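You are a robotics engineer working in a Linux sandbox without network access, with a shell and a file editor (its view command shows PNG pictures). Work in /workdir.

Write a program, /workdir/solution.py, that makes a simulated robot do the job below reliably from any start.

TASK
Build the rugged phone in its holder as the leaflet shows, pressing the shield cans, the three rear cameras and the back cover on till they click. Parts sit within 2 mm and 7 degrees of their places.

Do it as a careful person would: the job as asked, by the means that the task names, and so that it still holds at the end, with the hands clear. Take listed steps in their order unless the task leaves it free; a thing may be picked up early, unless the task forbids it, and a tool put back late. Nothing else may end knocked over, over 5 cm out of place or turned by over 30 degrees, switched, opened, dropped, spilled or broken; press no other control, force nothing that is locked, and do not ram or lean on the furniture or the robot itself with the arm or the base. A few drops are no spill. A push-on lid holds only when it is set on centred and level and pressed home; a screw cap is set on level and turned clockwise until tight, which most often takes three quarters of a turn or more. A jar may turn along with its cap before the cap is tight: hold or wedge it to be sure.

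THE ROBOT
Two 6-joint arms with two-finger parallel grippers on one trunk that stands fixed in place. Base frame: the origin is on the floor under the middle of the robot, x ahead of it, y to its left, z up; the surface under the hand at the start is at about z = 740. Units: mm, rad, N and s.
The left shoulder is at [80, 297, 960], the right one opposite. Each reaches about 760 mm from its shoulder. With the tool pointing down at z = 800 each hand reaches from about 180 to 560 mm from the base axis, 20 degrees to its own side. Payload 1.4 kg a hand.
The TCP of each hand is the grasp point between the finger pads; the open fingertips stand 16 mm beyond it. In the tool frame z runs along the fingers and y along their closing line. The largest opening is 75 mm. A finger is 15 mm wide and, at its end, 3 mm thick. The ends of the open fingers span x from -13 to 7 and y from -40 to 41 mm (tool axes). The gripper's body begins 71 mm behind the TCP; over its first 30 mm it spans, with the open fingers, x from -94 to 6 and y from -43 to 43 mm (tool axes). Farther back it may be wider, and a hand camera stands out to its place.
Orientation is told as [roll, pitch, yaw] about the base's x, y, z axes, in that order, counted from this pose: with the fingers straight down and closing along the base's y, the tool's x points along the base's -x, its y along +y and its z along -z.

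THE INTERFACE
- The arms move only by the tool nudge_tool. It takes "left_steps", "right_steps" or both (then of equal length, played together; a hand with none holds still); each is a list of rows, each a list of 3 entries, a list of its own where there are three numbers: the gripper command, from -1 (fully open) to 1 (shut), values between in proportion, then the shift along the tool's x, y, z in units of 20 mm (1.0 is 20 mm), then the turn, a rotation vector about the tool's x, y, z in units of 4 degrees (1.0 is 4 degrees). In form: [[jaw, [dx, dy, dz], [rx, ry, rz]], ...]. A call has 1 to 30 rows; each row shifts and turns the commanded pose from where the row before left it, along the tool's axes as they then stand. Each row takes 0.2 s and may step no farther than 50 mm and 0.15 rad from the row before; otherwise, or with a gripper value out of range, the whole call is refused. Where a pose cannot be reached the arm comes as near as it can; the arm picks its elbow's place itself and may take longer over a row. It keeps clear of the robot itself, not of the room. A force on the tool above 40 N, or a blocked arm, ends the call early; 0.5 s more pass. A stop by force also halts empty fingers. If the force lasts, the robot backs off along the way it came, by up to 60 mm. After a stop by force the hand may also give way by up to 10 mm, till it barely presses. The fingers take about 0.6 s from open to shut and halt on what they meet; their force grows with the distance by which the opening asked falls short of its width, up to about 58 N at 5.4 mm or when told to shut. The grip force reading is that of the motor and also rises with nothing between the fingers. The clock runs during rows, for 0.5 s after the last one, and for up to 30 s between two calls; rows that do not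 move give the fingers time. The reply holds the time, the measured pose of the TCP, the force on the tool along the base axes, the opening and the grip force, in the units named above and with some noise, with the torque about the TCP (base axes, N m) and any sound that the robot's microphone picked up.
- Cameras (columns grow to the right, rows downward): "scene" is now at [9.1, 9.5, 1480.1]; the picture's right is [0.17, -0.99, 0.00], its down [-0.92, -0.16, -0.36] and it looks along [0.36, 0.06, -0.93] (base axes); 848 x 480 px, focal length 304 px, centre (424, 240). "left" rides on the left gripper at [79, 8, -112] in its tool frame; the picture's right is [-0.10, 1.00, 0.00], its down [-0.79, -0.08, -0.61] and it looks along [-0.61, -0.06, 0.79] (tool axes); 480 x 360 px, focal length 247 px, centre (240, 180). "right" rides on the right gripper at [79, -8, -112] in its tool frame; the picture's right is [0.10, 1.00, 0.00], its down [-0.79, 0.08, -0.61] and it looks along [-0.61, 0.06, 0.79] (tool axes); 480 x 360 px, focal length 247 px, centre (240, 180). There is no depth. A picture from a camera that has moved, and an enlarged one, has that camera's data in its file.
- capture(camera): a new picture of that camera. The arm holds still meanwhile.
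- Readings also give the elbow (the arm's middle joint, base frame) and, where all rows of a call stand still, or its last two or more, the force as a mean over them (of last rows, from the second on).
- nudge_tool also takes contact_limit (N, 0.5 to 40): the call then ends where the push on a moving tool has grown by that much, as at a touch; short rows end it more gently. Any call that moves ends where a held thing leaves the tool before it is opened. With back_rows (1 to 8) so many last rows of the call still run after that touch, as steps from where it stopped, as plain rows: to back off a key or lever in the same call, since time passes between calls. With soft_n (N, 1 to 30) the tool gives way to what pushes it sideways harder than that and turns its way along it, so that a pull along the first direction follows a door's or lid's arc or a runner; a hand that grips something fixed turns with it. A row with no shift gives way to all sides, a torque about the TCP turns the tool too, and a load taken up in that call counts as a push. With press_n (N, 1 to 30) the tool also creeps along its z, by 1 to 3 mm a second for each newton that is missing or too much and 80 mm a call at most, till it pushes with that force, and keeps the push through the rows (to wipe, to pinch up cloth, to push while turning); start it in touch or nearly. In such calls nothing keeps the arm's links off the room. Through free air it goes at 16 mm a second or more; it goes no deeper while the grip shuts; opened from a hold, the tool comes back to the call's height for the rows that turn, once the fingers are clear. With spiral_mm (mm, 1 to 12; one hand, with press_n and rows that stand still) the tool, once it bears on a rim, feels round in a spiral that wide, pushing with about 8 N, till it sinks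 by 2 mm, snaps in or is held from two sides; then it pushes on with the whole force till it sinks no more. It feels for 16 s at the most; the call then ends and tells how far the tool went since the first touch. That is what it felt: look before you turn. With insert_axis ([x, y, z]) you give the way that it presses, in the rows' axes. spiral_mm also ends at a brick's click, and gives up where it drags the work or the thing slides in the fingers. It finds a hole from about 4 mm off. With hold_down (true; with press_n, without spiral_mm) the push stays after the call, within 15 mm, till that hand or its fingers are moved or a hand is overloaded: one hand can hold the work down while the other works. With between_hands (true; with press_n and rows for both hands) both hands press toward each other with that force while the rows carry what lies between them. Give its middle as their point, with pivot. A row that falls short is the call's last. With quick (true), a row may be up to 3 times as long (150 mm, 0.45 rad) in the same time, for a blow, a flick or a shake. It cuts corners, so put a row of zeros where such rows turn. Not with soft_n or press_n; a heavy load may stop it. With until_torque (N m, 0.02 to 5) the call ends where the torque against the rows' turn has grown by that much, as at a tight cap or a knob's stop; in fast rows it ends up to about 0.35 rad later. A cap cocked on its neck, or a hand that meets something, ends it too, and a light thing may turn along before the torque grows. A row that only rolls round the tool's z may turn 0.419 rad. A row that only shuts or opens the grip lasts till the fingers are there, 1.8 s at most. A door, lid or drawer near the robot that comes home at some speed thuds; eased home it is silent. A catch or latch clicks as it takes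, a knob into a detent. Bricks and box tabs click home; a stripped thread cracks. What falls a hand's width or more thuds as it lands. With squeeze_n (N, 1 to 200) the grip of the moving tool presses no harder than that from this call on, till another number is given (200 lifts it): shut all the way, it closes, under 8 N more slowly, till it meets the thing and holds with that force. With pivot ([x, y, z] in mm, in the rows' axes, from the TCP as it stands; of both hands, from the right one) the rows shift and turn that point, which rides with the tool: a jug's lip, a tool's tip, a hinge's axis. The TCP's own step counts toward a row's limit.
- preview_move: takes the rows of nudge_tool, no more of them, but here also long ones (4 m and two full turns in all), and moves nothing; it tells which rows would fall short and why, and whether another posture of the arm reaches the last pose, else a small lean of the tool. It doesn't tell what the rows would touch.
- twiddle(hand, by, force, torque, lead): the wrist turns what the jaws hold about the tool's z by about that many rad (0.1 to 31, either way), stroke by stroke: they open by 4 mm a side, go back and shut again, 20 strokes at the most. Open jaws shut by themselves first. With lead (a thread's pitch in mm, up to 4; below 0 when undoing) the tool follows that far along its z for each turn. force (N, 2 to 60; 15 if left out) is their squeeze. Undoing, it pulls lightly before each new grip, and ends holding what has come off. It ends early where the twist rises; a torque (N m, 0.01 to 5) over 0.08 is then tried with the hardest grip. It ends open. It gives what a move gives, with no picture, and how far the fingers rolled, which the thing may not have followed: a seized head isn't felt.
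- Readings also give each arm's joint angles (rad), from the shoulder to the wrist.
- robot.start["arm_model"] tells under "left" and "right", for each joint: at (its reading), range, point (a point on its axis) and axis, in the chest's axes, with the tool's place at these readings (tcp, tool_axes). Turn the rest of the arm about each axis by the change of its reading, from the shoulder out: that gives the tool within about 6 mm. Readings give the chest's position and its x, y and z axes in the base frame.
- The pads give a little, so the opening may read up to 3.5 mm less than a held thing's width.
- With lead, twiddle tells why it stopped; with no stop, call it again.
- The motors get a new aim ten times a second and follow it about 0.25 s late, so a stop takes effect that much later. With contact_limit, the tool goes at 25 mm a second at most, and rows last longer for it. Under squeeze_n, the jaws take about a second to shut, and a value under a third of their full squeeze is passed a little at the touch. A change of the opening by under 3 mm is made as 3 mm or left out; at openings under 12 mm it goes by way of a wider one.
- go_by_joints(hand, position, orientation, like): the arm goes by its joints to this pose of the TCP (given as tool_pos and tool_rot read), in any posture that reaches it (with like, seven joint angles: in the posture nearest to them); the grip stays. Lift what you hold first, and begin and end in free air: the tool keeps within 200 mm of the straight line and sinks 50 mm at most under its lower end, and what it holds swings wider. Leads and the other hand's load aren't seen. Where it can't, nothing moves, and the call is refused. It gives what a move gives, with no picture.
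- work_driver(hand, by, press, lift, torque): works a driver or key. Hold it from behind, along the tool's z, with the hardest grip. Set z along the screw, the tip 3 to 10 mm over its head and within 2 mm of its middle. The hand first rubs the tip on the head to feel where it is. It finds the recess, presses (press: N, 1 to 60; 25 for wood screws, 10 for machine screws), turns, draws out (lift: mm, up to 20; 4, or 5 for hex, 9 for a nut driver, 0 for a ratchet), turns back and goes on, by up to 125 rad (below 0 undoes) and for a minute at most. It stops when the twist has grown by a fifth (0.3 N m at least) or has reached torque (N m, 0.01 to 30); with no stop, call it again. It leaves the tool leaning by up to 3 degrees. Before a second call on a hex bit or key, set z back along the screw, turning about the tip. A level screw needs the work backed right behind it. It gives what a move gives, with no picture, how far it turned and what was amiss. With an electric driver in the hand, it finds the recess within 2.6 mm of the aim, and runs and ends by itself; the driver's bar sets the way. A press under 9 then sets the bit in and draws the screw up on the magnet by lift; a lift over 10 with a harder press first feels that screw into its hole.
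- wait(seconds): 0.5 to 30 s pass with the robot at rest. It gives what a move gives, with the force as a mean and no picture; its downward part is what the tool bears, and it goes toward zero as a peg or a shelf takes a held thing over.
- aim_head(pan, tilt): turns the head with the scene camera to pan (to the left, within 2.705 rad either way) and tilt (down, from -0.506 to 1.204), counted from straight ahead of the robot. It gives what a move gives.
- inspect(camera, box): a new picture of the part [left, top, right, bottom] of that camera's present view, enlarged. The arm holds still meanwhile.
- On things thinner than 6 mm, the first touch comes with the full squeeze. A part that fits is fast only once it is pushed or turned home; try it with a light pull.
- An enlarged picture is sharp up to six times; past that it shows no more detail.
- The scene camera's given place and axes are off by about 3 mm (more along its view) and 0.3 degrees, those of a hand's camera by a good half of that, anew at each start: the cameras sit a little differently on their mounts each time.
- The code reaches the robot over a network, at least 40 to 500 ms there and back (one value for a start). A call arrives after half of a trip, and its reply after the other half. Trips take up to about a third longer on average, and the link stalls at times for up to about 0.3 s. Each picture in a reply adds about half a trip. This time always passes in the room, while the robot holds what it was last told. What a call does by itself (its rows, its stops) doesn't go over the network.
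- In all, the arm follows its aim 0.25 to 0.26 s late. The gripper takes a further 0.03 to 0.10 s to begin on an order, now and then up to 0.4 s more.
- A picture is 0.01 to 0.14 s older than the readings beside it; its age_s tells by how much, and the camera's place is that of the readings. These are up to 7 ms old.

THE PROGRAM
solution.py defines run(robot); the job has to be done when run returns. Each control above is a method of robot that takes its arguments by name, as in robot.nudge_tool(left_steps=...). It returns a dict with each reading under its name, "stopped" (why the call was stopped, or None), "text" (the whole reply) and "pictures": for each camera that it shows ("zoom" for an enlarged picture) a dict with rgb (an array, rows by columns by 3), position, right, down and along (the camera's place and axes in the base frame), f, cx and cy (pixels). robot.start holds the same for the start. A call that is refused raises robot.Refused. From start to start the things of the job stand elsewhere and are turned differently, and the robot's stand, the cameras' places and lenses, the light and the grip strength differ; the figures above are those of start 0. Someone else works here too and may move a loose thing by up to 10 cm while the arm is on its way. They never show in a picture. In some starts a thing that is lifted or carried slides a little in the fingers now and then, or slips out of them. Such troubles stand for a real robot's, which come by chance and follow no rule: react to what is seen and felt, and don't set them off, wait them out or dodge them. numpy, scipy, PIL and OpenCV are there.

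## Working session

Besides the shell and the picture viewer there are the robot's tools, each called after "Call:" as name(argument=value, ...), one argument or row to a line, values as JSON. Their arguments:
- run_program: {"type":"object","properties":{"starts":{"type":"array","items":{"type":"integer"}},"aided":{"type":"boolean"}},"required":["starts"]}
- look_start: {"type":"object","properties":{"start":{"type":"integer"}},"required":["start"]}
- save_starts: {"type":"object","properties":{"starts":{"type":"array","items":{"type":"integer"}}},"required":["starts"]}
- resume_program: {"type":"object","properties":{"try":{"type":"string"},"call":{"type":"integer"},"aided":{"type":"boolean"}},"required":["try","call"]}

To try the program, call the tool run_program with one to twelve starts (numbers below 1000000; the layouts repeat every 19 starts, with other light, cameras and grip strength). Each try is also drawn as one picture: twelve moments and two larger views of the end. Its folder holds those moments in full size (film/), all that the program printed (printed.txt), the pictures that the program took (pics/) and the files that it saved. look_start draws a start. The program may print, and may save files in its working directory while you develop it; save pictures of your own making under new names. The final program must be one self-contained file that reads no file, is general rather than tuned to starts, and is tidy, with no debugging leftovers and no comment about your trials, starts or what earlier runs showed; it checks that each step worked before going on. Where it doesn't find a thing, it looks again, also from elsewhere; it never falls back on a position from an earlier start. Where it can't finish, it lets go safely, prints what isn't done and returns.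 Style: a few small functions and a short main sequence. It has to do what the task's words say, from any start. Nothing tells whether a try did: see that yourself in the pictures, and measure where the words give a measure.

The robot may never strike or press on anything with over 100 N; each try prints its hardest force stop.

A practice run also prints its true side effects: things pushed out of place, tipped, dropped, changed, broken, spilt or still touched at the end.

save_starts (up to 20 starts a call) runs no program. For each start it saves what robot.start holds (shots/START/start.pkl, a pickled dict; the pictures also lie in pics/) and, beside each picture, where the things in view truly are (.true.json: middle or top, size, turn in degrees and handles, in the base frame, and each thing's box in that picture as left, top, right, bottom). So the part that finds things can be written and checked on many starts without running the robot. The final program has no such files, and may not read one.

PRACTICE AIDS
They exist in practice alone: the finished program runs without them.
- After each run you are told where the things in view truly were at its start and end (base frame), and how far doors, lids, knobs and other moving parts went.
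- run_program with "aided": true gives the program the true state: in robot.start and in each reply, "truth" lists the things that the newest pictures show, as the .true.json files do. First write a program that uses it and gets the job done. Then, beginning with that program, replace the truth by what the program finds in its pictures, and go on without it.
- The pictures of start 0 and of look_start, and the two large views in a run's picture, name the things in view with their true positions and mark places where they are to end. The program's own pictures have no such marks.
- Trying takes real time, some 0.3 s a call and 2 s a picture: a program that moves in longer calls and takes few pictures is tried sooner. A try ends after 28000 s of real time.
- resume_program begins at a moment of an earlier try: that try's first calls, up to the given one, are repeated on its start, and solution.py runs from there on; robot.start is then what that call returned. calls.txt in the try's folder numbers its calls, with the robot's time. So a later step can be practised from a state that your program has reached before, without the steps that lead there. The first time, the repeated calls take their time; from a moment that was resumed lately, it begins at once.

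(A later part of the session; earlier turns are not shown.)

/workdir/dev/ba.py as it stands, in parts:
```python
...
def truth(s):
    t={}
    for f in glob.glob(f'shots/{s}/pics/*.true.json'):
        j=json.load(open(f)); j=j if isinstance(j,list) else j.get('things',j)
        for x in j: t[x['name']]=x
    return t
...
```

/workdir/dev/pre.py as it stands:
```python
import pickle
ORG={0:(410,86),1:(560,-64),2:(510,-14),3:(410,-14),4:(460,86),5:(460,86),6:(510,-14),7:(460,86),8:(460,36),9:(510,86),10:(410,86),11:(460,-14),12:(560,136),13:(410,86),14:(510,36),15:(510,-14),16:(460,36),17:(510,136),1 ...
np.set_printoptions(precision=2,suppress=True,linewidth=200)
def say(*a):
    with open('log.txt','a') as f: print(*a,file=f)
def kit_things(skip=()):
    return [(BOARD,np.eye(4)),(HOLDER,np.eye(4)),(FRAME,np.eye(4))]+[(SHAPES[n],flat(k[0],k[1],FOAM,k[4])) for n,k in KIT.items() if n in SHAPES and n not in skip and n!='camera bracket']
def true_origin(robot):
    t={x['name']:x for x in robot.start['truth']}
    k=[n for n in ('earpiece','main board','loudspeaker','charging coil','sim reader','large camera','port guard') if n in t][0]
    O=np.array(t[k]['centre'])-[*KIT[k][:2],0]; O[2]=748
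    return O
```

View /workdir/v/a.png

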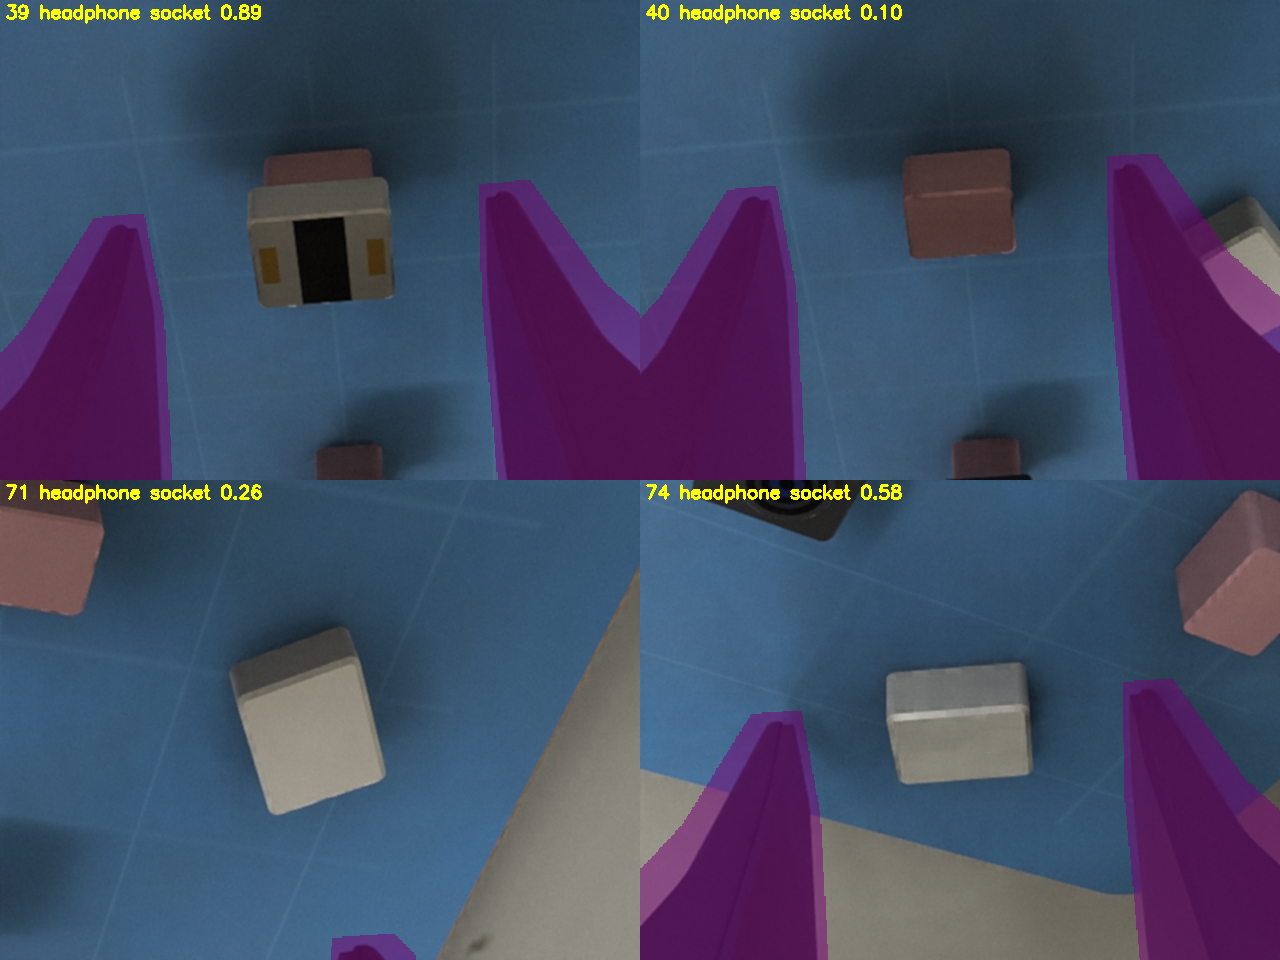

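```bash
cd /workdir && cat src/b_model.py
```

```text
# ---------------------------------------------------------------- shapes
# Lengths are in mm. The "mat frame" has its origin on the mat under the phone's middle, x across the phone and
# y toward its camera end. A shape is a list of upright solids, turned as the part lies in the phone.

MAT, TABLE, PINK, NAVY = (85, 145, 200), (165, 160, 150), (230, 175, 185), (40, 50, 110)
WHITE, SILVER, STEEL, GREY = (232, 228, 212), (205, 203, 200), (120, 145, 170), (135, 135, 137)
DARK, CHARCOAL, BLACK, JET, ORANGE, BROWN = (70, 70, 70), (60, 60, 60), (50, 50, 50), (38, 38, 38), (228, 128, 48), (150, 75, 30)
PCB, GREEN, RED, BLUE, GOLD = (50, 78, 136), (35, 115, 55), (235, 95, 85), (65, 100, 195), (205, 165, 75)
FOAM, FLOOR, PCB_TOP, WALL = 7.85, 15.4, 1.45, 2.5
SIDES = (-1, 1)


def box(x, y, sx, sy, z0, z1, top, side=None, corner=0.0):
    """One solid: middle, half sizes, heights, corner radius, colour of its top and of its sides."""
    return [[x, y, sx / 2, sy / 2, z0, z1, corner, *top, *(side or np.multiply(top, 0.75))]]


def disc(x, y, d, z0, z1, top, side=None):
    return box(x, y, d, d, z0, z1, top, side, d / 2)


def label(x, y, sx, sy, z, colour, corner=0.0):
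    return box(x, y, sx, sy, z - 0.3, z + 0.05, colour, colour, corner)


def dot(x, y, d, z, colour):
    return label(x, y, d, d, z, colour, d / 2)


def join(shapes):
    return sum(shapes, [])


def fence(x, y, sx, sy, z0, z1, thick, colour, side):
    """Four walls round an opening of sx by sy."""
    return join(box(x + s * (sx + thick) / 2, y, thick, sy + 2 * thick, z0, z1, colour, side)
                + box(x, y + s * (sy + thick) / 2, sx, thick, z0, z1, colour, side) for s in SIDES)


def pocket(x, y, sx, sy, floor=ORANGE, wall=BROWN):
    return label(x, y, sx + 0.5, sy + 0.5, FLOOR, floor) + fence(x, y, sx + 0.5, sy + 0.5, FLOOR, FLOOR + 1.5, 1.1, GREY, wall) \
        + fence(x, y, sx + 2.7, sy + 2.7, FLOOR, FLOOR + WALL, 0.4, GREY, GREY)


def socket(x, y, sx, sy):
    top = PCB_TOP + WALL
    return label(x, y, sx + 0.8, sy + 0.8, PCB_TOP, BLACK) + fence(x, y, sx + 0.8, sy + 0.8, PCB_TOP, top - 1.15, 0.9, SILVER, BLACK) \
        + fence(x, y, sx + 2.6, sy + 2.6, top - 1.2, top, 0.35, SILVER, SILVER) + fence(x, y, sx + 3.3, sy + 3.3, PCB_TOP, top, 0.03, SILVER, PCB)


def lens(size, ring):
    return box(0, 0, size - 0.15, size - 0.15, 0, 5.7, SILVER, STEEL, 1) + label(0, 0, size - 1.45, size - 1.45, 6.45, BLACK) \
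        + disc(0, 0, size - 2.3, 6.5, 8.35, ring) + dot(0, 0, size - 4.55, 8.35, BLACK) + dot(0, 0, size * 0.29, 8.4, NAVY)


def can(size, columns, colour, side):
    return box(0, 0, size - 0.2, 9.8, 0, 3.7, colour, side, 1) \
        + join(dot(4 * k - 2 * columns + 2, 2 * s, 0.95, 3.95, DARK) for k in range(columns) for s in SIDES)


def window(x0, x1, x, size):
    """The strip of the bracket's plate from x0 to x1, with a square window at x."""
    return join(box((a + b) / 2, 0, b - a, 35, 3.9, 5.5, CHARCOAL) for a, b in ((x0, x - size / 2), (x + size / 2, x1))) \
        + join(box(x, (a + b) / 2, size, b - a, 3.9, 5.5, CHARCOAL) for a, b in ((-17.5, 6.5 - size / 2), (6.5 + size / 2, 17.5)))


MAT_SHAPE = box(-62.2, 0, 328.6, 698.8, -8, 0, MAT, (150, 130, 90), 5)
MAT_MIDDLE = np.array([*MAT_SHAPE[0][:2], 0])
HOLDER = box(0, 0, 108, 198, 0, 11.55, WHITE, (170, 175, 170), 7) + join(
    box(45.25 * a, 78.4 * b, 6.1, 30, 11.55, 14.8, WHITE) + box(26.8 * a, 90.3 * b, 30.9, 6.1, 11.55, 14.8, WHITE) for a in SIDES for b in SIDES)
FRAME = box(0, 0, 81.8, 171.9, 11.55, FLOOR, GREY, BLACK, 10) + join(
    box(38.1 * s, 0, 1.5, 151.5, FLOOR, FLOOR + WALL, GREY, DARK) + box(0, 83.1 * s, 61.5, 1.5, FLOOR, FLOOR + WALL, GREY, DARK) for s in SIDES) \
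    + pocket(26, 74, 12, 12) + pocket(0, 74, 20, 12) + pocket(-26, 74, 15, 12) + pocket(26.25, -56.5, 17.5, 15) + pocket(-21, -56.5, 28, 15) \
    + pocket(32.6, 14, 5, 20) + pocket(-32.6, -34, 5, 20) + pocket(0, -10, 54, 70, DARK, BLACK) + dot(5, -56.5, 13.5, FLOOR + 1.45, ORANGE) \
    + join(disc(x, y, 2.9, FLOOR, 25.4, GOLD, (150, 105, 30)) for x, y in ((30, 36.5), (-32.5, 36.5), (32.5, -34), (-32.5, 14), (17, -72), (-12, -72)))
ANTENNA = box(0, 0, 4.95, 20, 0, 6.15, GREEN, corner=1) + join(label(0, 4.72 * k, 3.1, 3.1, 6.2, (240, 210, 110)) for k in (-1.5, -0.5, 0.5, 1.5))
SHAPES = {
    'main board': box(0, 0, 71.9, 35, 0, PCB_TOP, PCB, corner=2) + socket(22.5, 6.5, 12, 12) + socket(1, 6.5, 14, 14)
    + socket(-23, 6.5, 17, 17) + socket(14, -10.5, 17, 10) + socket(-16, -10.5, 24, 10),
    'headphone socket': box(0, 0, 14.95, 11.9, 0, 6.3, WHITE, corner=1) + label(0, 0, 5.4, 11.3, 6.35, BLACK),
    'earpiece': box(0, 0, 19.75, 11.75, 0, 6.35, BLACK, corner=1) + label(0, 0, 16.1, 8.55, 6.4, (150, 150, 145), 2),
    'selfie camera': box(0, 0, 11.8, 11.8, 0, 5.3, CHARCOAL, JET, 1) + disc(0, 0, 8, 5.3, 6.9, CHARCOAL, BLACK) + dot(0, 0, 6.6, 6.9, JET)
    + dot(0, 0, 2.6, 6.95, NAVY),
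    'long shield can': can(24, 5, SILVER, STEEL),
    'short shield can': can(17, 3, GOLD, (115, 115, 70)),
    'large camera': lens(17, BLACK),
    'medium camera': lens(14, BLUE),
    'small camera': lens(12, (200, 55, 45)),
    'camera bracket': window(-36, -10, -23, 18.6) + window(-10, 12, 1, 15.6) + window(12, 36, 22.5, 13.6),
    'loudspeaker': box(0, 0, 27.75, 14.7, 0, 6.8, BLACK, corner=1) + label(0, 0, 22.55, 10.6, 6.85, (150, 150, 145), 2.5),
    'vibration motor': disc(0, 0, 12.9, 0, 6, (170, 170, 165), STEEL) + dot(0, 0, 9.1, 6.55, BLUE),
    'sim reader': box(0, 0, 17.25, 14.65, 0, 5.8, SILVER, STEEL, 1) + label(0, 0, 14.75, 6.05, 5.9, (85, 80, 65)),
    'charge port board': box(0, 0, 46, 14, 0, PCB_TOP, PCB, corner=1) + box(0.1, -3.3, 8.6, 7.6, PCB_TOP, 4.35, (155, 150, 142), GREY, 1)
    + join(label(*mark, PCB_TOP, GREY) for mark in ((15.1, -1, 3.4, 3.4), (-18.2, -4.95, 1.6, 3.7), (-16.75, -1.95, 1.7, 1.9), (-12.8, 4.8, 1.6, 2)))
    + label(15.1, -1, 2.6, 2.6, PCB_TOP + 0.05, BLACK),
    'port guard': box(0, 0, 50, 14.1, 3.9, 5.45, WHITE, corner=1.5) + join(box(21.7 * s, 0, 1.5, 11.7, 0, 3.9, WHITE) for s in SIDES)
    + dot(17, 2.1, 3.9, 5.45, GREY) + dot(-12, 2.1, 3.9, 5.45, GREY),
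    'far antenna strip': ANTENNA,
    'near antenna strip': ANTENNA,
    'battery': box(0, 0, 53.9, 70.1, 0, 7, (215, 212, 212), (160, 170, 185), 2) + label(0, 30.45, 52.3, 7.65, 7, RED)
    + box(0, 36.6, 12, 3.8, 0.8, 4.3, (205, 125, 50)),
    'charging coil': box(0, 0, 72, 56, 0, 1.4, DARK, corner=2.5) + disc(0, 0, 41.6, 1.4, 4.4, (190, 120, 70), (110, 60, 30)) + dot(0, 0, 16.6, 4.4, DARK),
    'back cover': box(0, 3.9, 81.7, 171.3, 0, 14.85, (225, 115, 60), (160, 70, 30), 9) + box(0, 58.15, 67.8, 24, 14.85, 15.45, BLACK, corner=4)
    + box(0, 0, 25.2, 71.5, 14.85, 23.4, BLACK, corner=4),
}
# The kit's foam blocks: middle, size, and the turn in degrees of the part that belongs on each.
KIT = {
    'main board': (3, 160, 49.8, 21.8, 0), 'headphone socket': (43, 322, 12, 9, 0), 'earpiece': (43, 225, 9, 17, 90),
    'selfie camera': (43, 275, 9, 9, 0), 'long shield can': (-27, 225, 21, 7, 0), 'short shield can': (-27, 275, 7, 14, 90),
    'large camera': (-97, 225, 14, 14, 0), 'medium camera': (-97, 275, 11, 11, 0), 'small camera': (-97, 322, 9, 9, 0),
    'camera bracket': (-132, 160, 69.9, 30, 0), 'loudspeaker': (43, -255, 25, 12, 0), 'vibration motor': (43, -315, 10, 10, 0),
    'sim reader': (-22, -255, 12, 14.5, 90), 'charge port board': (-127, -255, 35.9, 9.9, 0), 'port guard': (-127, -315, 45.9, 10.8, 0),
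    'far antenna strip': (-12, -315, 4.9, 17, 0), 'near antenna strip': (-57, -315, 4.9, 17, 0),
    'battery': (13, -170, 39.9, 54, 0), 'charging coil': (-122, -170, 53.9, 40, 0),
}
BOARD = MAT_SHAPE + join(box(x, y, sx, sy, 0, FOAM, PINK, (185, 140, 160)) for x, y, sx, sy, _ in KIT.values())
# The parts in the leaflet's order: the place in the phone, the part that it is measured from, the width to grip
# across x and across y, and how far above its underside the fingers end, either way or each way.
PARTS = {
    'main board': ((0, 47.5, 17.5), None, (72, 35), -0.4),
    'headphone socket': ((-26, 74, FLOOR), None, (15, 12), 2.9),
    'earpiece': ((0, 74, FLOOR), None, (20, 12), 2.9),
    'selfie camera': ((26, 74, FLOOR), None, (12, 12), 3.0),
    'long shield can': ((-16, -10.5, PCB_TOP), 'main board', (24, 10), 1.5),
    'short shield can': ((14, -10.5, PCB_TOP), 'main board', (17, 10), 1.5),
    'large camera': ((-23, 6.5, PCB_TOP), 'main board', (17, 17), 2.6),
    'medium camera': ((1, 6.5, PCB_TOP), 'main board', (14, 14), 2.6),
    'small camera': ((22.5, 6.5, PCB_TOP), 'main board', (12, 12), 2.6),
    'camera bracket': ((0, 47.5, 18.2 + PCB_TOP), None, (72, 35), (2.2, 3.4)),
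    'loudspeaker': ((-21, -56.5, FLOOR), None, (28, 15), 3.2),
    'vibration motor': ((5, -56.5, FLOOR), None, (13, 13), 2.8),
    'sim reader': ((26.25, -56.5, FLOOR), None, (17.5, 15), 2.7),
    'charge port board': ((0, -74.1, 17.4), None, (46, 14), -0.6),
    'port guard': ((0, -74.1, 17.4 + PCB_TOP), None, (50, 14), (2.2, 3.4)),
    'far antenna strip': ((32.6, 14, FLOOR), None, (5, 20), 2.9),
    'near antenna strip': ((-32.6, -34, FLOOR), None, (5, 20), 2.9),
    'battery': ((0, -10, FLOOR), None, (54, 70), 2.8),
    'charging coil': ((0, -10, FLOOR + 7), None, (41.6, 41.6), 1.75),
    'back cover': ((0, -3.9, FLOOR), None, (25.5, 71), 16.3),
}
ROUND = ('vibration motor', 'charging coil')
FIRM = (BOARD, HOLDER, FRAME, SHAPES['main board'])
THIN = ('main board', 'charge port board')
# Parts that come down at a slant toward y, to pass their neighbours, and parts that the fingers may open only so far round.
SLANTS, SNUG = {'battery': -0.17}, {'charging coil': 8}
# How far from its place a part may seem to lie, where that is less than usual: farther off, the battery rides on its pocket's wall.
PLAY = {'battery': 1.5}
# Wide parts, whose size in a picture tells how far off they are.
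FLAT = (*THIN, 'camera bracket', 'port guard', 'battery', 'charging coil')
CLICKS = ('long shield can', 'short shield can', 'large camera', 'medium camera', 'small camera', 'back cover')
# How far above its seat a part may be let go, where that is not as usual: a narrow one tips over if it rests on a rim.
SEATED = {'far antenna strip': 1, 'near antenna strip': 1, 'camera bracket': 1, **dict.fromkeys(CLICKS, 2.3)}
```

```bash
cd /workdir && cat src/c_geom.py src/d_vision.py
```

```text
# ---------------------------------------------------------------- poses

def pose(p=(0, 0, 0), rotation=np.eye(3)):
    T = np.eye(4)
    T[:3, :3], T[:3, 3] = rotation, p
    return T


def turn(axes, *degrees):
    return Rotation.from_euler(axes, degrees if len(degrees) > 1 else degrees[0], degrees=True).as_matrix()


def flat(x, y, z, yaw=0.0):
    return pose((x, y, z), turn('z', yaw))


def inv(T):
    return pose(-T[:3, :3].T @ T[:3, 3], T[:3, :3].T)


def carry(T, points):
    return np.asarray(points, float) @ T[:3, :3].T + T[:3, 3]


def step_pose(step):
    return pose(step[:3], Rotation.from_rotvec(step[3:]).as_matrix())


def step_of(T):
    return np.r_[T[:3, 3], Rotation.from_matrix(T[:3, :3]).as_rotvec()]


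def yaw_of(T):
    return np.degrees(np.arctan2(T[1, 0], T[0, 0]))


def lean_of(T):
    return np.degrees(np.arccos(np.clip(T[2, 2], -1, 1)))


def unit(v):
    return v / (np.linalg.norm(v, axis=-1, keepdims=True) + 1e-9)


# ---------------------------------------------------------------- seeing

FOCUS, FAR = 150, 3000


class View:
    """A picture with its camera's pose in the mat frame, and a mask of what the hand doesn't hide."""

    def __init__(self, picture, T, enlarged=False):
        self.rgb, self.f, self.T, self.enlarged = picture['rgb'].astype(np.float32), picture['f'], T, enlarged
        self.centre = np.array([picture['cx'], picture['cy']]) - 0.5
        self.free = np.ones(self.rgb.shape[:2], np.uint8)

    def pixels(self, points):
        p = carry(inv(self.T), points)
        return self.centre + self.f * p[..., :2] / np.maximum(p[..., 2:], 1)

    def rays(self, uv):
        return unit(np.c_[(uv - self.centre) / self.f, np.ones(len(uv))]) @ self.T[:3, :3].T

    def shows(self, uv):
        size = np.array(self.free.shape[::-1])
        at = np.clip(uv, 0, size - 1).astype(int)
        return ((uv > 3) & (uv < size - 4)).all(1) & (self.free[at[:, 1], at[:, 0]] > 0)

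    def sample(self, uv):
        return cv2.remap(self.rgb, uv.astype(np.float32), None, cv2.INTER_LINEAR, borderMode=cv2.BORDER_REPLICATE)


def camera_pose(picture):
    axes = np.column_stack([picture['right'], picture['down'], picture['along']])
    return pose(picture['position'], Rotation.from_matrix(axes).as_matrix())


def cast(things, eye, rays):
    """How far each ray goes among the things, given as (solids, pose), and the colour that it meets."""
    depth, colour = np.full(len(rays), 1e4), np.tile(np.array(TABLE, float), (len(rays), 1))
    for solids, T in things:
        solids, o, d = np.asarray(solids), carry(inv(T), eye), rays @ T[:3, :3] + 1e-9
        low = np.c_[solids[:, :2] - solids[:, 2:4], solids[:, 4]] - o
        high = np.c_[solids[:, :2] + solids[:, 2:4], solids[:, 5]] - o
        middle, reach = (low + high) / 2, np.linalg.norm(high - low, axis=1) / 2
        r, s = np.nonzero((d @ middle.T) ** 2 > (middle ** 2).sum(1) - reach ** 2)
        a, b = low[s] / d[r], high[s] / d[r]
        enter, leave = np.minimum(a, b), np.maximum(a, b)
        k = solids[s, 6] >= solids[s, 2:4].max(1)
        dk, mk = d[r[k], :2], middle[s[k], :2]
        dd = (dk ** 2).sum(1)
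        along = (dk * mk).sum(1) / dd
        half = along ** 2 - ((mk ** 2).sum(1) - solids[s[k], 2] ** 2) / dd
        half = np.sign(half) * np.sqrt(np.abs(half))
        enter[k, :2], leave[k, :2] = (along - half)[:, None], (along + half)[:, None]
        t = enter.max(1)
        hits = np.flatnonzero((t < leave.min(1)) & (t > 0) & (t < depth[r]))
        hits = hits[np.argsort(-t[hits])]
        depth[r[hits]] = t[hits]
        colour[r[hits]] = np.where((enter[hits, 2] >= t[hits])[:, None], solids[s[hits], 7:10], solids[s[hits], 10:13])
    return depth, colour


def rims(solids, eye, spacing):
    """Points and directions along the rims of the solids, and up the flanks of tall round ones."""
    out = []
    for x, y, hx, hy, z0, z1, corner in np.asarray(solids)[:, :7]:
        if corner >= max(hx, hy):
            a = np.linspace(0, 2 * np.pi, max(10, int(2 * np.pi * hx / spacing)), endpoint=False)
            n = np.c_[np.cos(a), np.sin(a)]
            xy = n * hx + (x, y)
            across = unit(np.array([y - eye[1], eye[0] - x]))
            out += [[[*((x, y) + s * hx * across), z, 0, 0, 1]] for s in SIDES for z in np.arange(z0 + 2.5, z1 - 1, spacing)]
        else:
            xs, ys = ((np.arange(k) + 0.5) / k * 2 * h - h for h in (hx - corner, hy - corner)
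                      for k in [int(2 * h / spacing + 0.5) or 1])
            xy = np.vstack([np.c_[0 * ys + s * hx, ys] for s in (-1, 1)] + [np.c_[xs, 0 * xs + s * hy] for s in (-1, 1)]) + (x, y)
            n = np.repeat([[-1, 0], [1, 0], [0, -1], [0, 1]], [len(ys)] * 2 + [len(xs)] * 2, 0)
        rows = np.c_[xy, np.full(len(xy), z1), -n[:, 1], n[:, 0], np.zeros(len(xy))]
        out.append(rows)
        if z1 - z0 > 0.5:
            out.append(rows[((eye[:2] - xy) * n).sum(1) > 0] - (0, 0, z1 - z0, 0, 0, 0))
    return np.vstack(out)


def tones(rgb, shade=0.3):
    """Colours as numbers whose distance counts hue in full, and shade only by a share."""
    logs = np.log(rgb + 15)
    return logs - (1 - shade) * logs.mean(-1, keepdims=True)


class Edges:
    """The edge points of some things that a view should show, with the change of colour and of hue across each."""

    def __init__(self, view, things, others=()):
        eye, rows = view.T[:3, 3], []
        for solids, T in things:
            solids = np.asarray(solids)
            distance = max(np.linalg.norm(T[:3, 3] - eye) if solids[:, 2].max() < 100 else eye[2], 120)
            r = rims(solids, carry(inv(T), eye), 5 * distance / view.f)
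            rows.append(np.c_[carry(T, r[:, :3]), r[:, 3:] @ T[:3, :3].T])
        rows = np.vstack(rows)
        rows = rows[view.shows(view.pixels(rows[:, :3]))]
        uv = view.pixels(rows[:, :3])
        normal = unit(view.pixels(rows[:, :3] + rows[:, 3:]) - uv)[:, ::-1] * (1, -1)
        depth, colour = cast([*things, *others], eye, view.rays(np.vstack([uv, uv + 1.5 * normal, uv - 1.5 * normal])))
        n = len(rows)
        change, hue = (c[n:2 * n] - c[2 * n:] for c in (colour, tones(colour, 0)))
        keep = (depth[:n] > np.linalg.norm(rows[:, :3] - eye, axis=1) - 0.3) & (np.linalg.norm(change, axis=1) > 30)
        self.view, self.points, self.normal, self.change, self.hue = view, rows[keep, :3], normal[keep], change[keep], hue[keep]

    def responses(self, reach):
        """How much the picture looks like each edge (0 to 1), at every half pixel across it."""
        uv, across = self.view.pixels(self.points), np.arange(-2 * reach - 2, 2 * reach + 3) / 2
        middle = uv[:, None] + self.normal[:, None] * across[:, None]
        along = self.normal[:, ::-1] * (1, -1)
        profile = np.mean([self.view.sample(middle + k * along[:, None]) for k in (-2, -1, 0, 1, 2)], 0)
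        # The hue shows an edge also where a shadow lies along it.
        profiles = np.array([np.einsum('nkc,nc->nk', seen, due / (0.5 * (due ** 2).sum(1, keepdims=True) + 0.25))
                             for seen, due in ((profile, self.change), (tones(profile, 0), self.hue))])
        slope = (profiles[..., 4:] - profiles[..., :-4]).max(0, initial=0)
        return slope / (slope + 0.5)


def peaks(response, expected, width):
    """The likeliest place of each edge near where it is expected, in pixels, and its strength."""
    reach = (response.shape[1] - 1) / 4
    across = np.arange(1, response.shape[1] - 1) / 2 - reach
    a, b, c = response[:, :-2], response[:, 1:-1], response[:, 2:]
    score = b * ((b >= a) & (b > c)) * np.exp(-0.5 * ((across - expected[:, None]) / width) ** 2)
    row, k = np.arange(len(b)), score.argmax(1)
    a, b, c = a[row, k], b[row, k], c[row, k]
    return across[k] + np.clip(0.25 * (c - a) / (2 * b - a - c + 1e-6), -0.3, 0.3), b * (score[row, k] > 0)


def slopes(edges, frame):
    """Pixels that each edge point moves across its edge for a small step, in the frame's axes, of what it is on."""
    view = edges.view
    p = carry(inv(view.T), edges.points)
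    g = np.c_[edges.normal, -(edges.normal * p[:, :2]).sum(1) / p[:, 2]] * view.f / p[:, 2:]
    g = g @ view.T[:3, :3].T @ frame[:3, :3]
    return np.c_[g, np.cross(carry(inv(frame), edges.points), g)]


def fit(edge_sets, frame, spread, reach, centre=np.zeros(6)):
    """The small step that lays the edges on the pictures' own, given its expected size along and about the frame's axes.

    Also gives the share of the edges that is then found, and the step's covariance.
    """
    J = np.vstack([slopes(e, frame) for e in edge_sets])
    prior = np.diag(1 / np.square(np.r_[spread[:3], np.radians(spread[3:])]))
    if len(J) < 8:
        return np.zeros(6), 0.0, np.linalg.inv(prior)
    response = np.vstack([e.responses(reach) for e in edge_sets if len(e.points)])
    step = np.zeros(6)
    for width in np.geomspace(reach / 1.5, 0.7, 9):
        found, strength = peaks(response, J @ step, 1.5 * width)
        weight = strength ** 2 / (1 + ((found - J @ step) / width) ** 2) ** 2 / (0.5 + width ** 2)
        H = J.T @ (J * weight[:, None]) + prior
        step = np.linalg.solve(H, J.T @ (weight * found) + prior @ centre)
    return step, np.mean((strength > 0.35) & (np.abs(found - J @ step) < 1.2)), np.linalg.inv(H)


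def gradients(view, shrink):
    """The picture's colour slopes along columns and rows, smaller and with strong edges toned down."""
    small = cv2.GaussianBlur(cv2.resize(view.rgb, None, fx=1 / shrink, fy=1 / shrink, interpolation=cv2.INTER_AREA), (0, 0), 0.9)
    g = np.array([cv2.Sobel(small, -1, 1, 0), cv2.Sobel(small, -1, 0, 1)]) / 8
    free = cv2.resize(view.free, small.shape[1::-1], interpolation=cv2.INTER_NEAREST)
    return g * (free / (np.sqrt((g ** 2).sum((0, 3))) + 12))[..., None].astype(np.float32)


def grid(*ranges):
    """All points whose coordinates go from -reach to reach, for each given (reach, step)."""
    return np.stack(np.meshgrid(*(step * np.arange(-int(reach / step), int(reach / step) + 1) for reach, step in ranges)), -1).reshape(-1, len(ranges))


def slide(edges, shifts):
    """How well the edges match the picture at each of the shifts in pixels, the smaller ones a little better."""
    score = -1e-4 * np.linalg.norm(shifts, axis=1)
    if len(edges.points) < 8:
        return score
    at, (u, v) = np.rint((edges.view.pixels(edges.points) + 0.5) / 2 - 0.5).astype(int), np.rint(shifts.T / 2).astype(int)
    low, size, pad = at.min(0), np.ptp(at, axis=0) + 1, np.abs([u, v]).max()
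    for axis, layer in enumerate(gradients(edges.view, 2)):
        template = np.zeros((size[1], size[0], 3), np.float32)
        np.add.at(template, (at[:, 1] - low[1], at[:, 0] - low[0]), unit(edges.change) * edges.normal[:, axis, None])
        padded = cv2.copyMakeBorder(layer, pad, pad, pad, pad, cv2.BORDER_CONSTANT)
        window = padded[low[1]:low[1] + size[1] + 2 * pad, low[0]:low[0] + size[0] + 2 * pad]
        score = score + cv2.matchTemplate(window, template, cv2.TM_CCORR)[v + pad, u + pad]
    return score


def shift_views(views, change):
    for view in views:
        view.T = change @ view.T


def place_camera(views, things, others, reach, spread=(20, 20, 20, 5, 5, 5), rounds=(8, 4, 3)):
    """Corrects the poses of the views, all alike, by the things of known place.

    Gives the share of their edges that is found, and the covariance of the point in focus.
    """
    first = views[0]
    if reach:
        shifts = grid((reach, 2), (reach, 2))
        u, v = shifts[slide(Edges(first, things, others), shifts).argmax()] / first.f
        shift_views(views, first.T @ step_pose(np.array([0, 0, 0, v, -u, 0])) @ inv(first.T))
    for width in rounds:
        frame = first.T @ pose((0, 0, FOCUS))
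        step, share, cov = fit([Edges(view, things, others) for view in views], frame, spread, width)
        shift_views(views, frame @ inv(step_pose(step)) @ inv(frame))
    return share, cov


def locate(solids, guess, views, others, spread, reach=0, axes=np.eye(4)):
    """The pose of a thing near a guess, and the share of its edges that is found there.

    spread: the expected error along and about the axes, which are fixed to the thing.
    reach: how many mm it may lie aside in the enlarged views.
    """
    frame = guess @ axes
    if reach:
        middle = carry(guess, (0, 0, np.asarray(solids)[:, 5].mean()))
        moves = grid(*((reach * size / max(spread[:3]), step) for size, step in zip(spread, (0.4, 0.4, 1)))) @ frame[:3, :3].T
        scores = [slide(Edges(view, [(solids, guess)], others), view.pixels(middle + moves) - view.pixels(middle)) for view in views if view.enlarged]
        frame = pose(moves[np.argmax(sum(scores) - 1e-4 * np.abs(moves).sum(1))]) @ frame
    start = frame
    for width in (14, 8, 4, 3)[reach < 7:]:
        edge_sets = [Edges(view, [(solids, frame @ inv(axes))], others) for view in views]
        step, share, _ = fit(edge_sets, frame, spread, width, step_of(inv(frame) @ start))
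        frame = frame @ step_pose(step)
    return frame @ inv(axes), share


def shades(view, things, step):
    """At every so many pixels: the picture's tone with the light's tint taken out, and the tone that the things should show."""
    uv = np.moveaxis(np.indices(view.free.shape)[::-1, ::step, ::step], 0, 2)
    depth, colour = cast(things, view.T[:3, 3], view.rays(uv.reshape(-1, 2)))
    seen, due = tones(cv2.blur(view.rgb, (3, 3))[::step, ::step]), tones(colour.reshape(*uv.shape[:2], 3))
    free = view.free[::step, ::step] > 0
    known = free & (depth.reshape(free.shape) < FAR)
    return seen - np.median((seen - due)[known if known.any() else free], 0), due


def evidence(solids, T, views, others):
    """Whether the colours of the views speak for a thing at a pose (up to 1) or against it (down to -1)."""
    sums = np.zeros(2)
    for view in views:
        seen, due = np.stack([shades(view, things, 5) for things in (others, [*others, (solids, T)])], 1)
        sums += np.linalg.norm(seen - due, axis=3)[:, (due[0] != due[1]).any(2) & (view.free[::5, ::5] > 0)].sum(1)
    return (sums[0] - sums[1]) / (sums.sum() + 1e-9)


def from_above(middle, radius, scale):
    """An empty view of a square round a point from far above, with so many pixels to a mm, and the points that it shows."""
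    size = 2 * int(radius * scale) + 1
    view = View({'rgb': np.zeros((size, size, 3)), 'f': FAR * scale, 'cx': size / 2, 'cy': size / 2},
                pose(np.add(middle, (0, 0, FAR)), turn('x', 180)))
    down, right = (np.indices((size, size)) - size // 2) / scale
    return view, middle + np.dstack([right, -down, 0 * right])


def surprises(view, known, points):
    """At points near the mat: the picture's tone, how far it is from what the known things explain, and whether it counts."""
    maps = view.pixels(points).astype(np.float32)
    tone, due = (cv2.remap(layer.astype(np.float32), maps / 2, None, cv2.INTER_LINEAR) for layer in shades(view, known, 2))
    odd = np.min([np.linalg.norm(tone - np.roll(due, (a, b), (0, 1)), axis=2) for a in (-2, 0, 2) for b in (-2, 0, 2)], 0)
    return tone, odd, (np.abs(points - MAT_MIDDLE)[..., :2] < np.add(MAT_SHAPE[0][2:4], (45, 80))).all(2)


def search(solids, view, known, middle, radius, scale, step):
    """The best match for a thing that lies level with a point and within a radius of it: its score and pose.

    Edges count, and where there are known things, also the colours that these don't explain. step: the degrees between the turns tried.
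    """
    solids = np.asarray(solids)
    top = np.add(middle, (0, 0, solids[:, 4:6].mean()))
    seen, points = from_above(top, radius, scale)
    maps = view.pixels(points).astype(np.float32)
    seen.rgb, seen.free = view.sample(maps), cv2.remap(view.free, maps, None, cv2.INTER_NEAREST)
    model, spots = from_above(top, np.linalg.norm(np.abs(solids[:, :2]) + solids[:, 2:4], axis=1).max() + 8, scale)
    depth, colour = cast([(solids, pose(middle))], model.T[:3, 3], unit(spots - model.T[:3, 3]).reshape(-1, 3))
    inside, colour, layers, found = depth.reshape(model.free.shape) < 2 * FAR, colour.reshape(model.rgb.shape), [], []
    if known:
        colour[~inside] = MAT
        tone, odd, near = surprises(view, known, points)
        for paint in np.unique(colour[inside], axis=0):
            off, mask = np.linalg.norm(tone - tones(paint), axis=2), np.float32((colour == paint).all(2) & inside)
            layers.append((np.float32((odd - off) / (odd + off + 0.1) * seen.free * near),
                           (mask - 0.6 * cv2.GaussianBlur(mask, (0, 0), 5) * ~inside) / inside.sum()))
        seen.free = seen.free * near * cv2.dilate(np.clip(odd / 0.12 - 0.9, 0, 1), np.ones((7, 7)))
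    slopes_seen = cv2.split(np.dstack(gradients(seen, 1)))
    for yaw in range(-180, 180, step):
        warp = cv2.getRotationMatrix2D(model.centre, yaw, 1)
        model.rgb, *masks = (cv2.warpAffine(np.float32(picture), warp, inside.shape, borderMode=cv2.BORDER_REPLICATE)
                             for picture in (colour, *(mask for _, mask in layers)))
        slopes_due = np.dstack(gradients(model, 1))
        pairs = zip([*slopes_seen, *(layer for layer, _ in layers)], [*cv2.split(slopes_due / (slopes_due ** 2).sum()), *masks])
        _, score, _, (u, v) = cv2.minMaxLoc(sum(cv2.filter2D(layer, -1, mask, borderType=cv2.BORDER_CONSTANT) for layer, mask in pairs))
        found.append((score, flat(*points[v, u, :2], middle[2], yaw)))
    return max(found, key=lambda match: match[0])


def fingertip(view):
    """The middle of the last 6 square mm of the finger that an enlarged view shows against the mat. None if it isn't clear."""
    crop = np.s_[95:265, 150:330]
    blue, free = cv2.GaussianBlur(view.rgb[..., 2] - view.rgb[..., 0], (0, 0), 1.5)[crop], view.free[crop] > 0
    dark = blue < 0.5 * np.median(blue[free])
    labels = cv2.connectedComponents(dark.astype(np.uint8))[1]
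    finger = labels == np.bincount(labels[dark & ~free], minlength=2).argmax()
    top = finger.any(1).argmax()
    column = int(np.flatnonzero(finger[top]).mean())
    window = np.zeros_like(finger)
    window[max(top - 15, 0):top + 45, max(column - 45, 0):column + 45] = True
    near = cv2.dilate(finger.astype(np.uint8), np.ones((9, 9))) > 0
    if (window & ~near).sum() < 1500 or np.median(blue[free]) < 20:
        return None
    finger = window & near & (blue < (np.median(blue[window & ~near]) + np.median(blue[window & finger])) / 2)
    counts = finger.sum(1)
    weight = finger * np.clip((6 * (view.f / FOCUS) ** 2 - np.cumsum(counts) + counts) / np.maximum(counts, 1), 0, 1)[:, None]
    return (np.indices(finger.shape)[::-1] * weight).sum((1, 2)) / (weight.sum() + 1e-9) + (crop[1].start, crop[0].start)
```

```bash
cd /workdir && cat dev/tl.py; cat > dev/t85.py <<'E'
import glob,pickle,sys,numpy as np,os
exec(open('/workdir/dev/tl.py').read().split('#--')[0]) if False else None
def load(f):
    out=[]
    with open(f,'rb') as h:
        while True:
            try: out.append(pickle.load(h))
            except EOFError: return out
t=load('/workdir/runs/080_start185/truth.pkl'); print(t[5][2][0])
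E
python3 dev/t85.py; grep -h "held thing left" runs/0[5-8]*/log.txt | grep ^STOP | sed 's/(.*hand).*measured one//' | awk '{print $5}' | sort -n | uniq -c; ls runs/*/truth.pkl | wc -l
```

```text
# timeline of true moves: tl.py run [names]
import os,pickle,sys,numpy as np
sys.path.insert(0,'/workdir/dev'); exec(open('/workdir/dev/pre.py').read().split('np.set_print')[0])
run=sys.argv[1]; st=int(run.split('start')[1]); O=np.array([*ORG[st%19],748])
f=open('/workdir/runs/%s/truth.pkl'%run,'rb'); last={}
while True:
    try: n,clock,truth=pickle.load(f)
    except EOFError: break
    seen={}
    for t in truth:
        if sys.argv[2:] and not any(a in t['name'] for a in sys.argv[2:]): continue
        k=t['name']; v=(*(np.array(t['centre'])-O),t.get('yaw',0)+90,t.get('tilt',0))
        if k=='antenna strip':
            k+=str(seen.setdefault(k,0)); seen['antenna strip']+=1
        if k not in last or np.abs(np.subtract(v,last[k])).max()>float(os.environ.get("TH",1.1)): print('[%d]'%n,clock,k,np.array(v).round().astype(int)); last[k]=v
{'name': 'earpiece', 'centre': [553.0, 261.0, 759.0], 'size': [12.0, 20.0, 6.0], 'yaw': 0.0, 'tilt': 0, 'foot_top_z': [756.0, 763.0]}
      1 1
      4 2
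      4 3
      1 4
      1 5
      2 6
      4 7
      3 8
      2 9
      1 11
      1 15
      1 23
173
```

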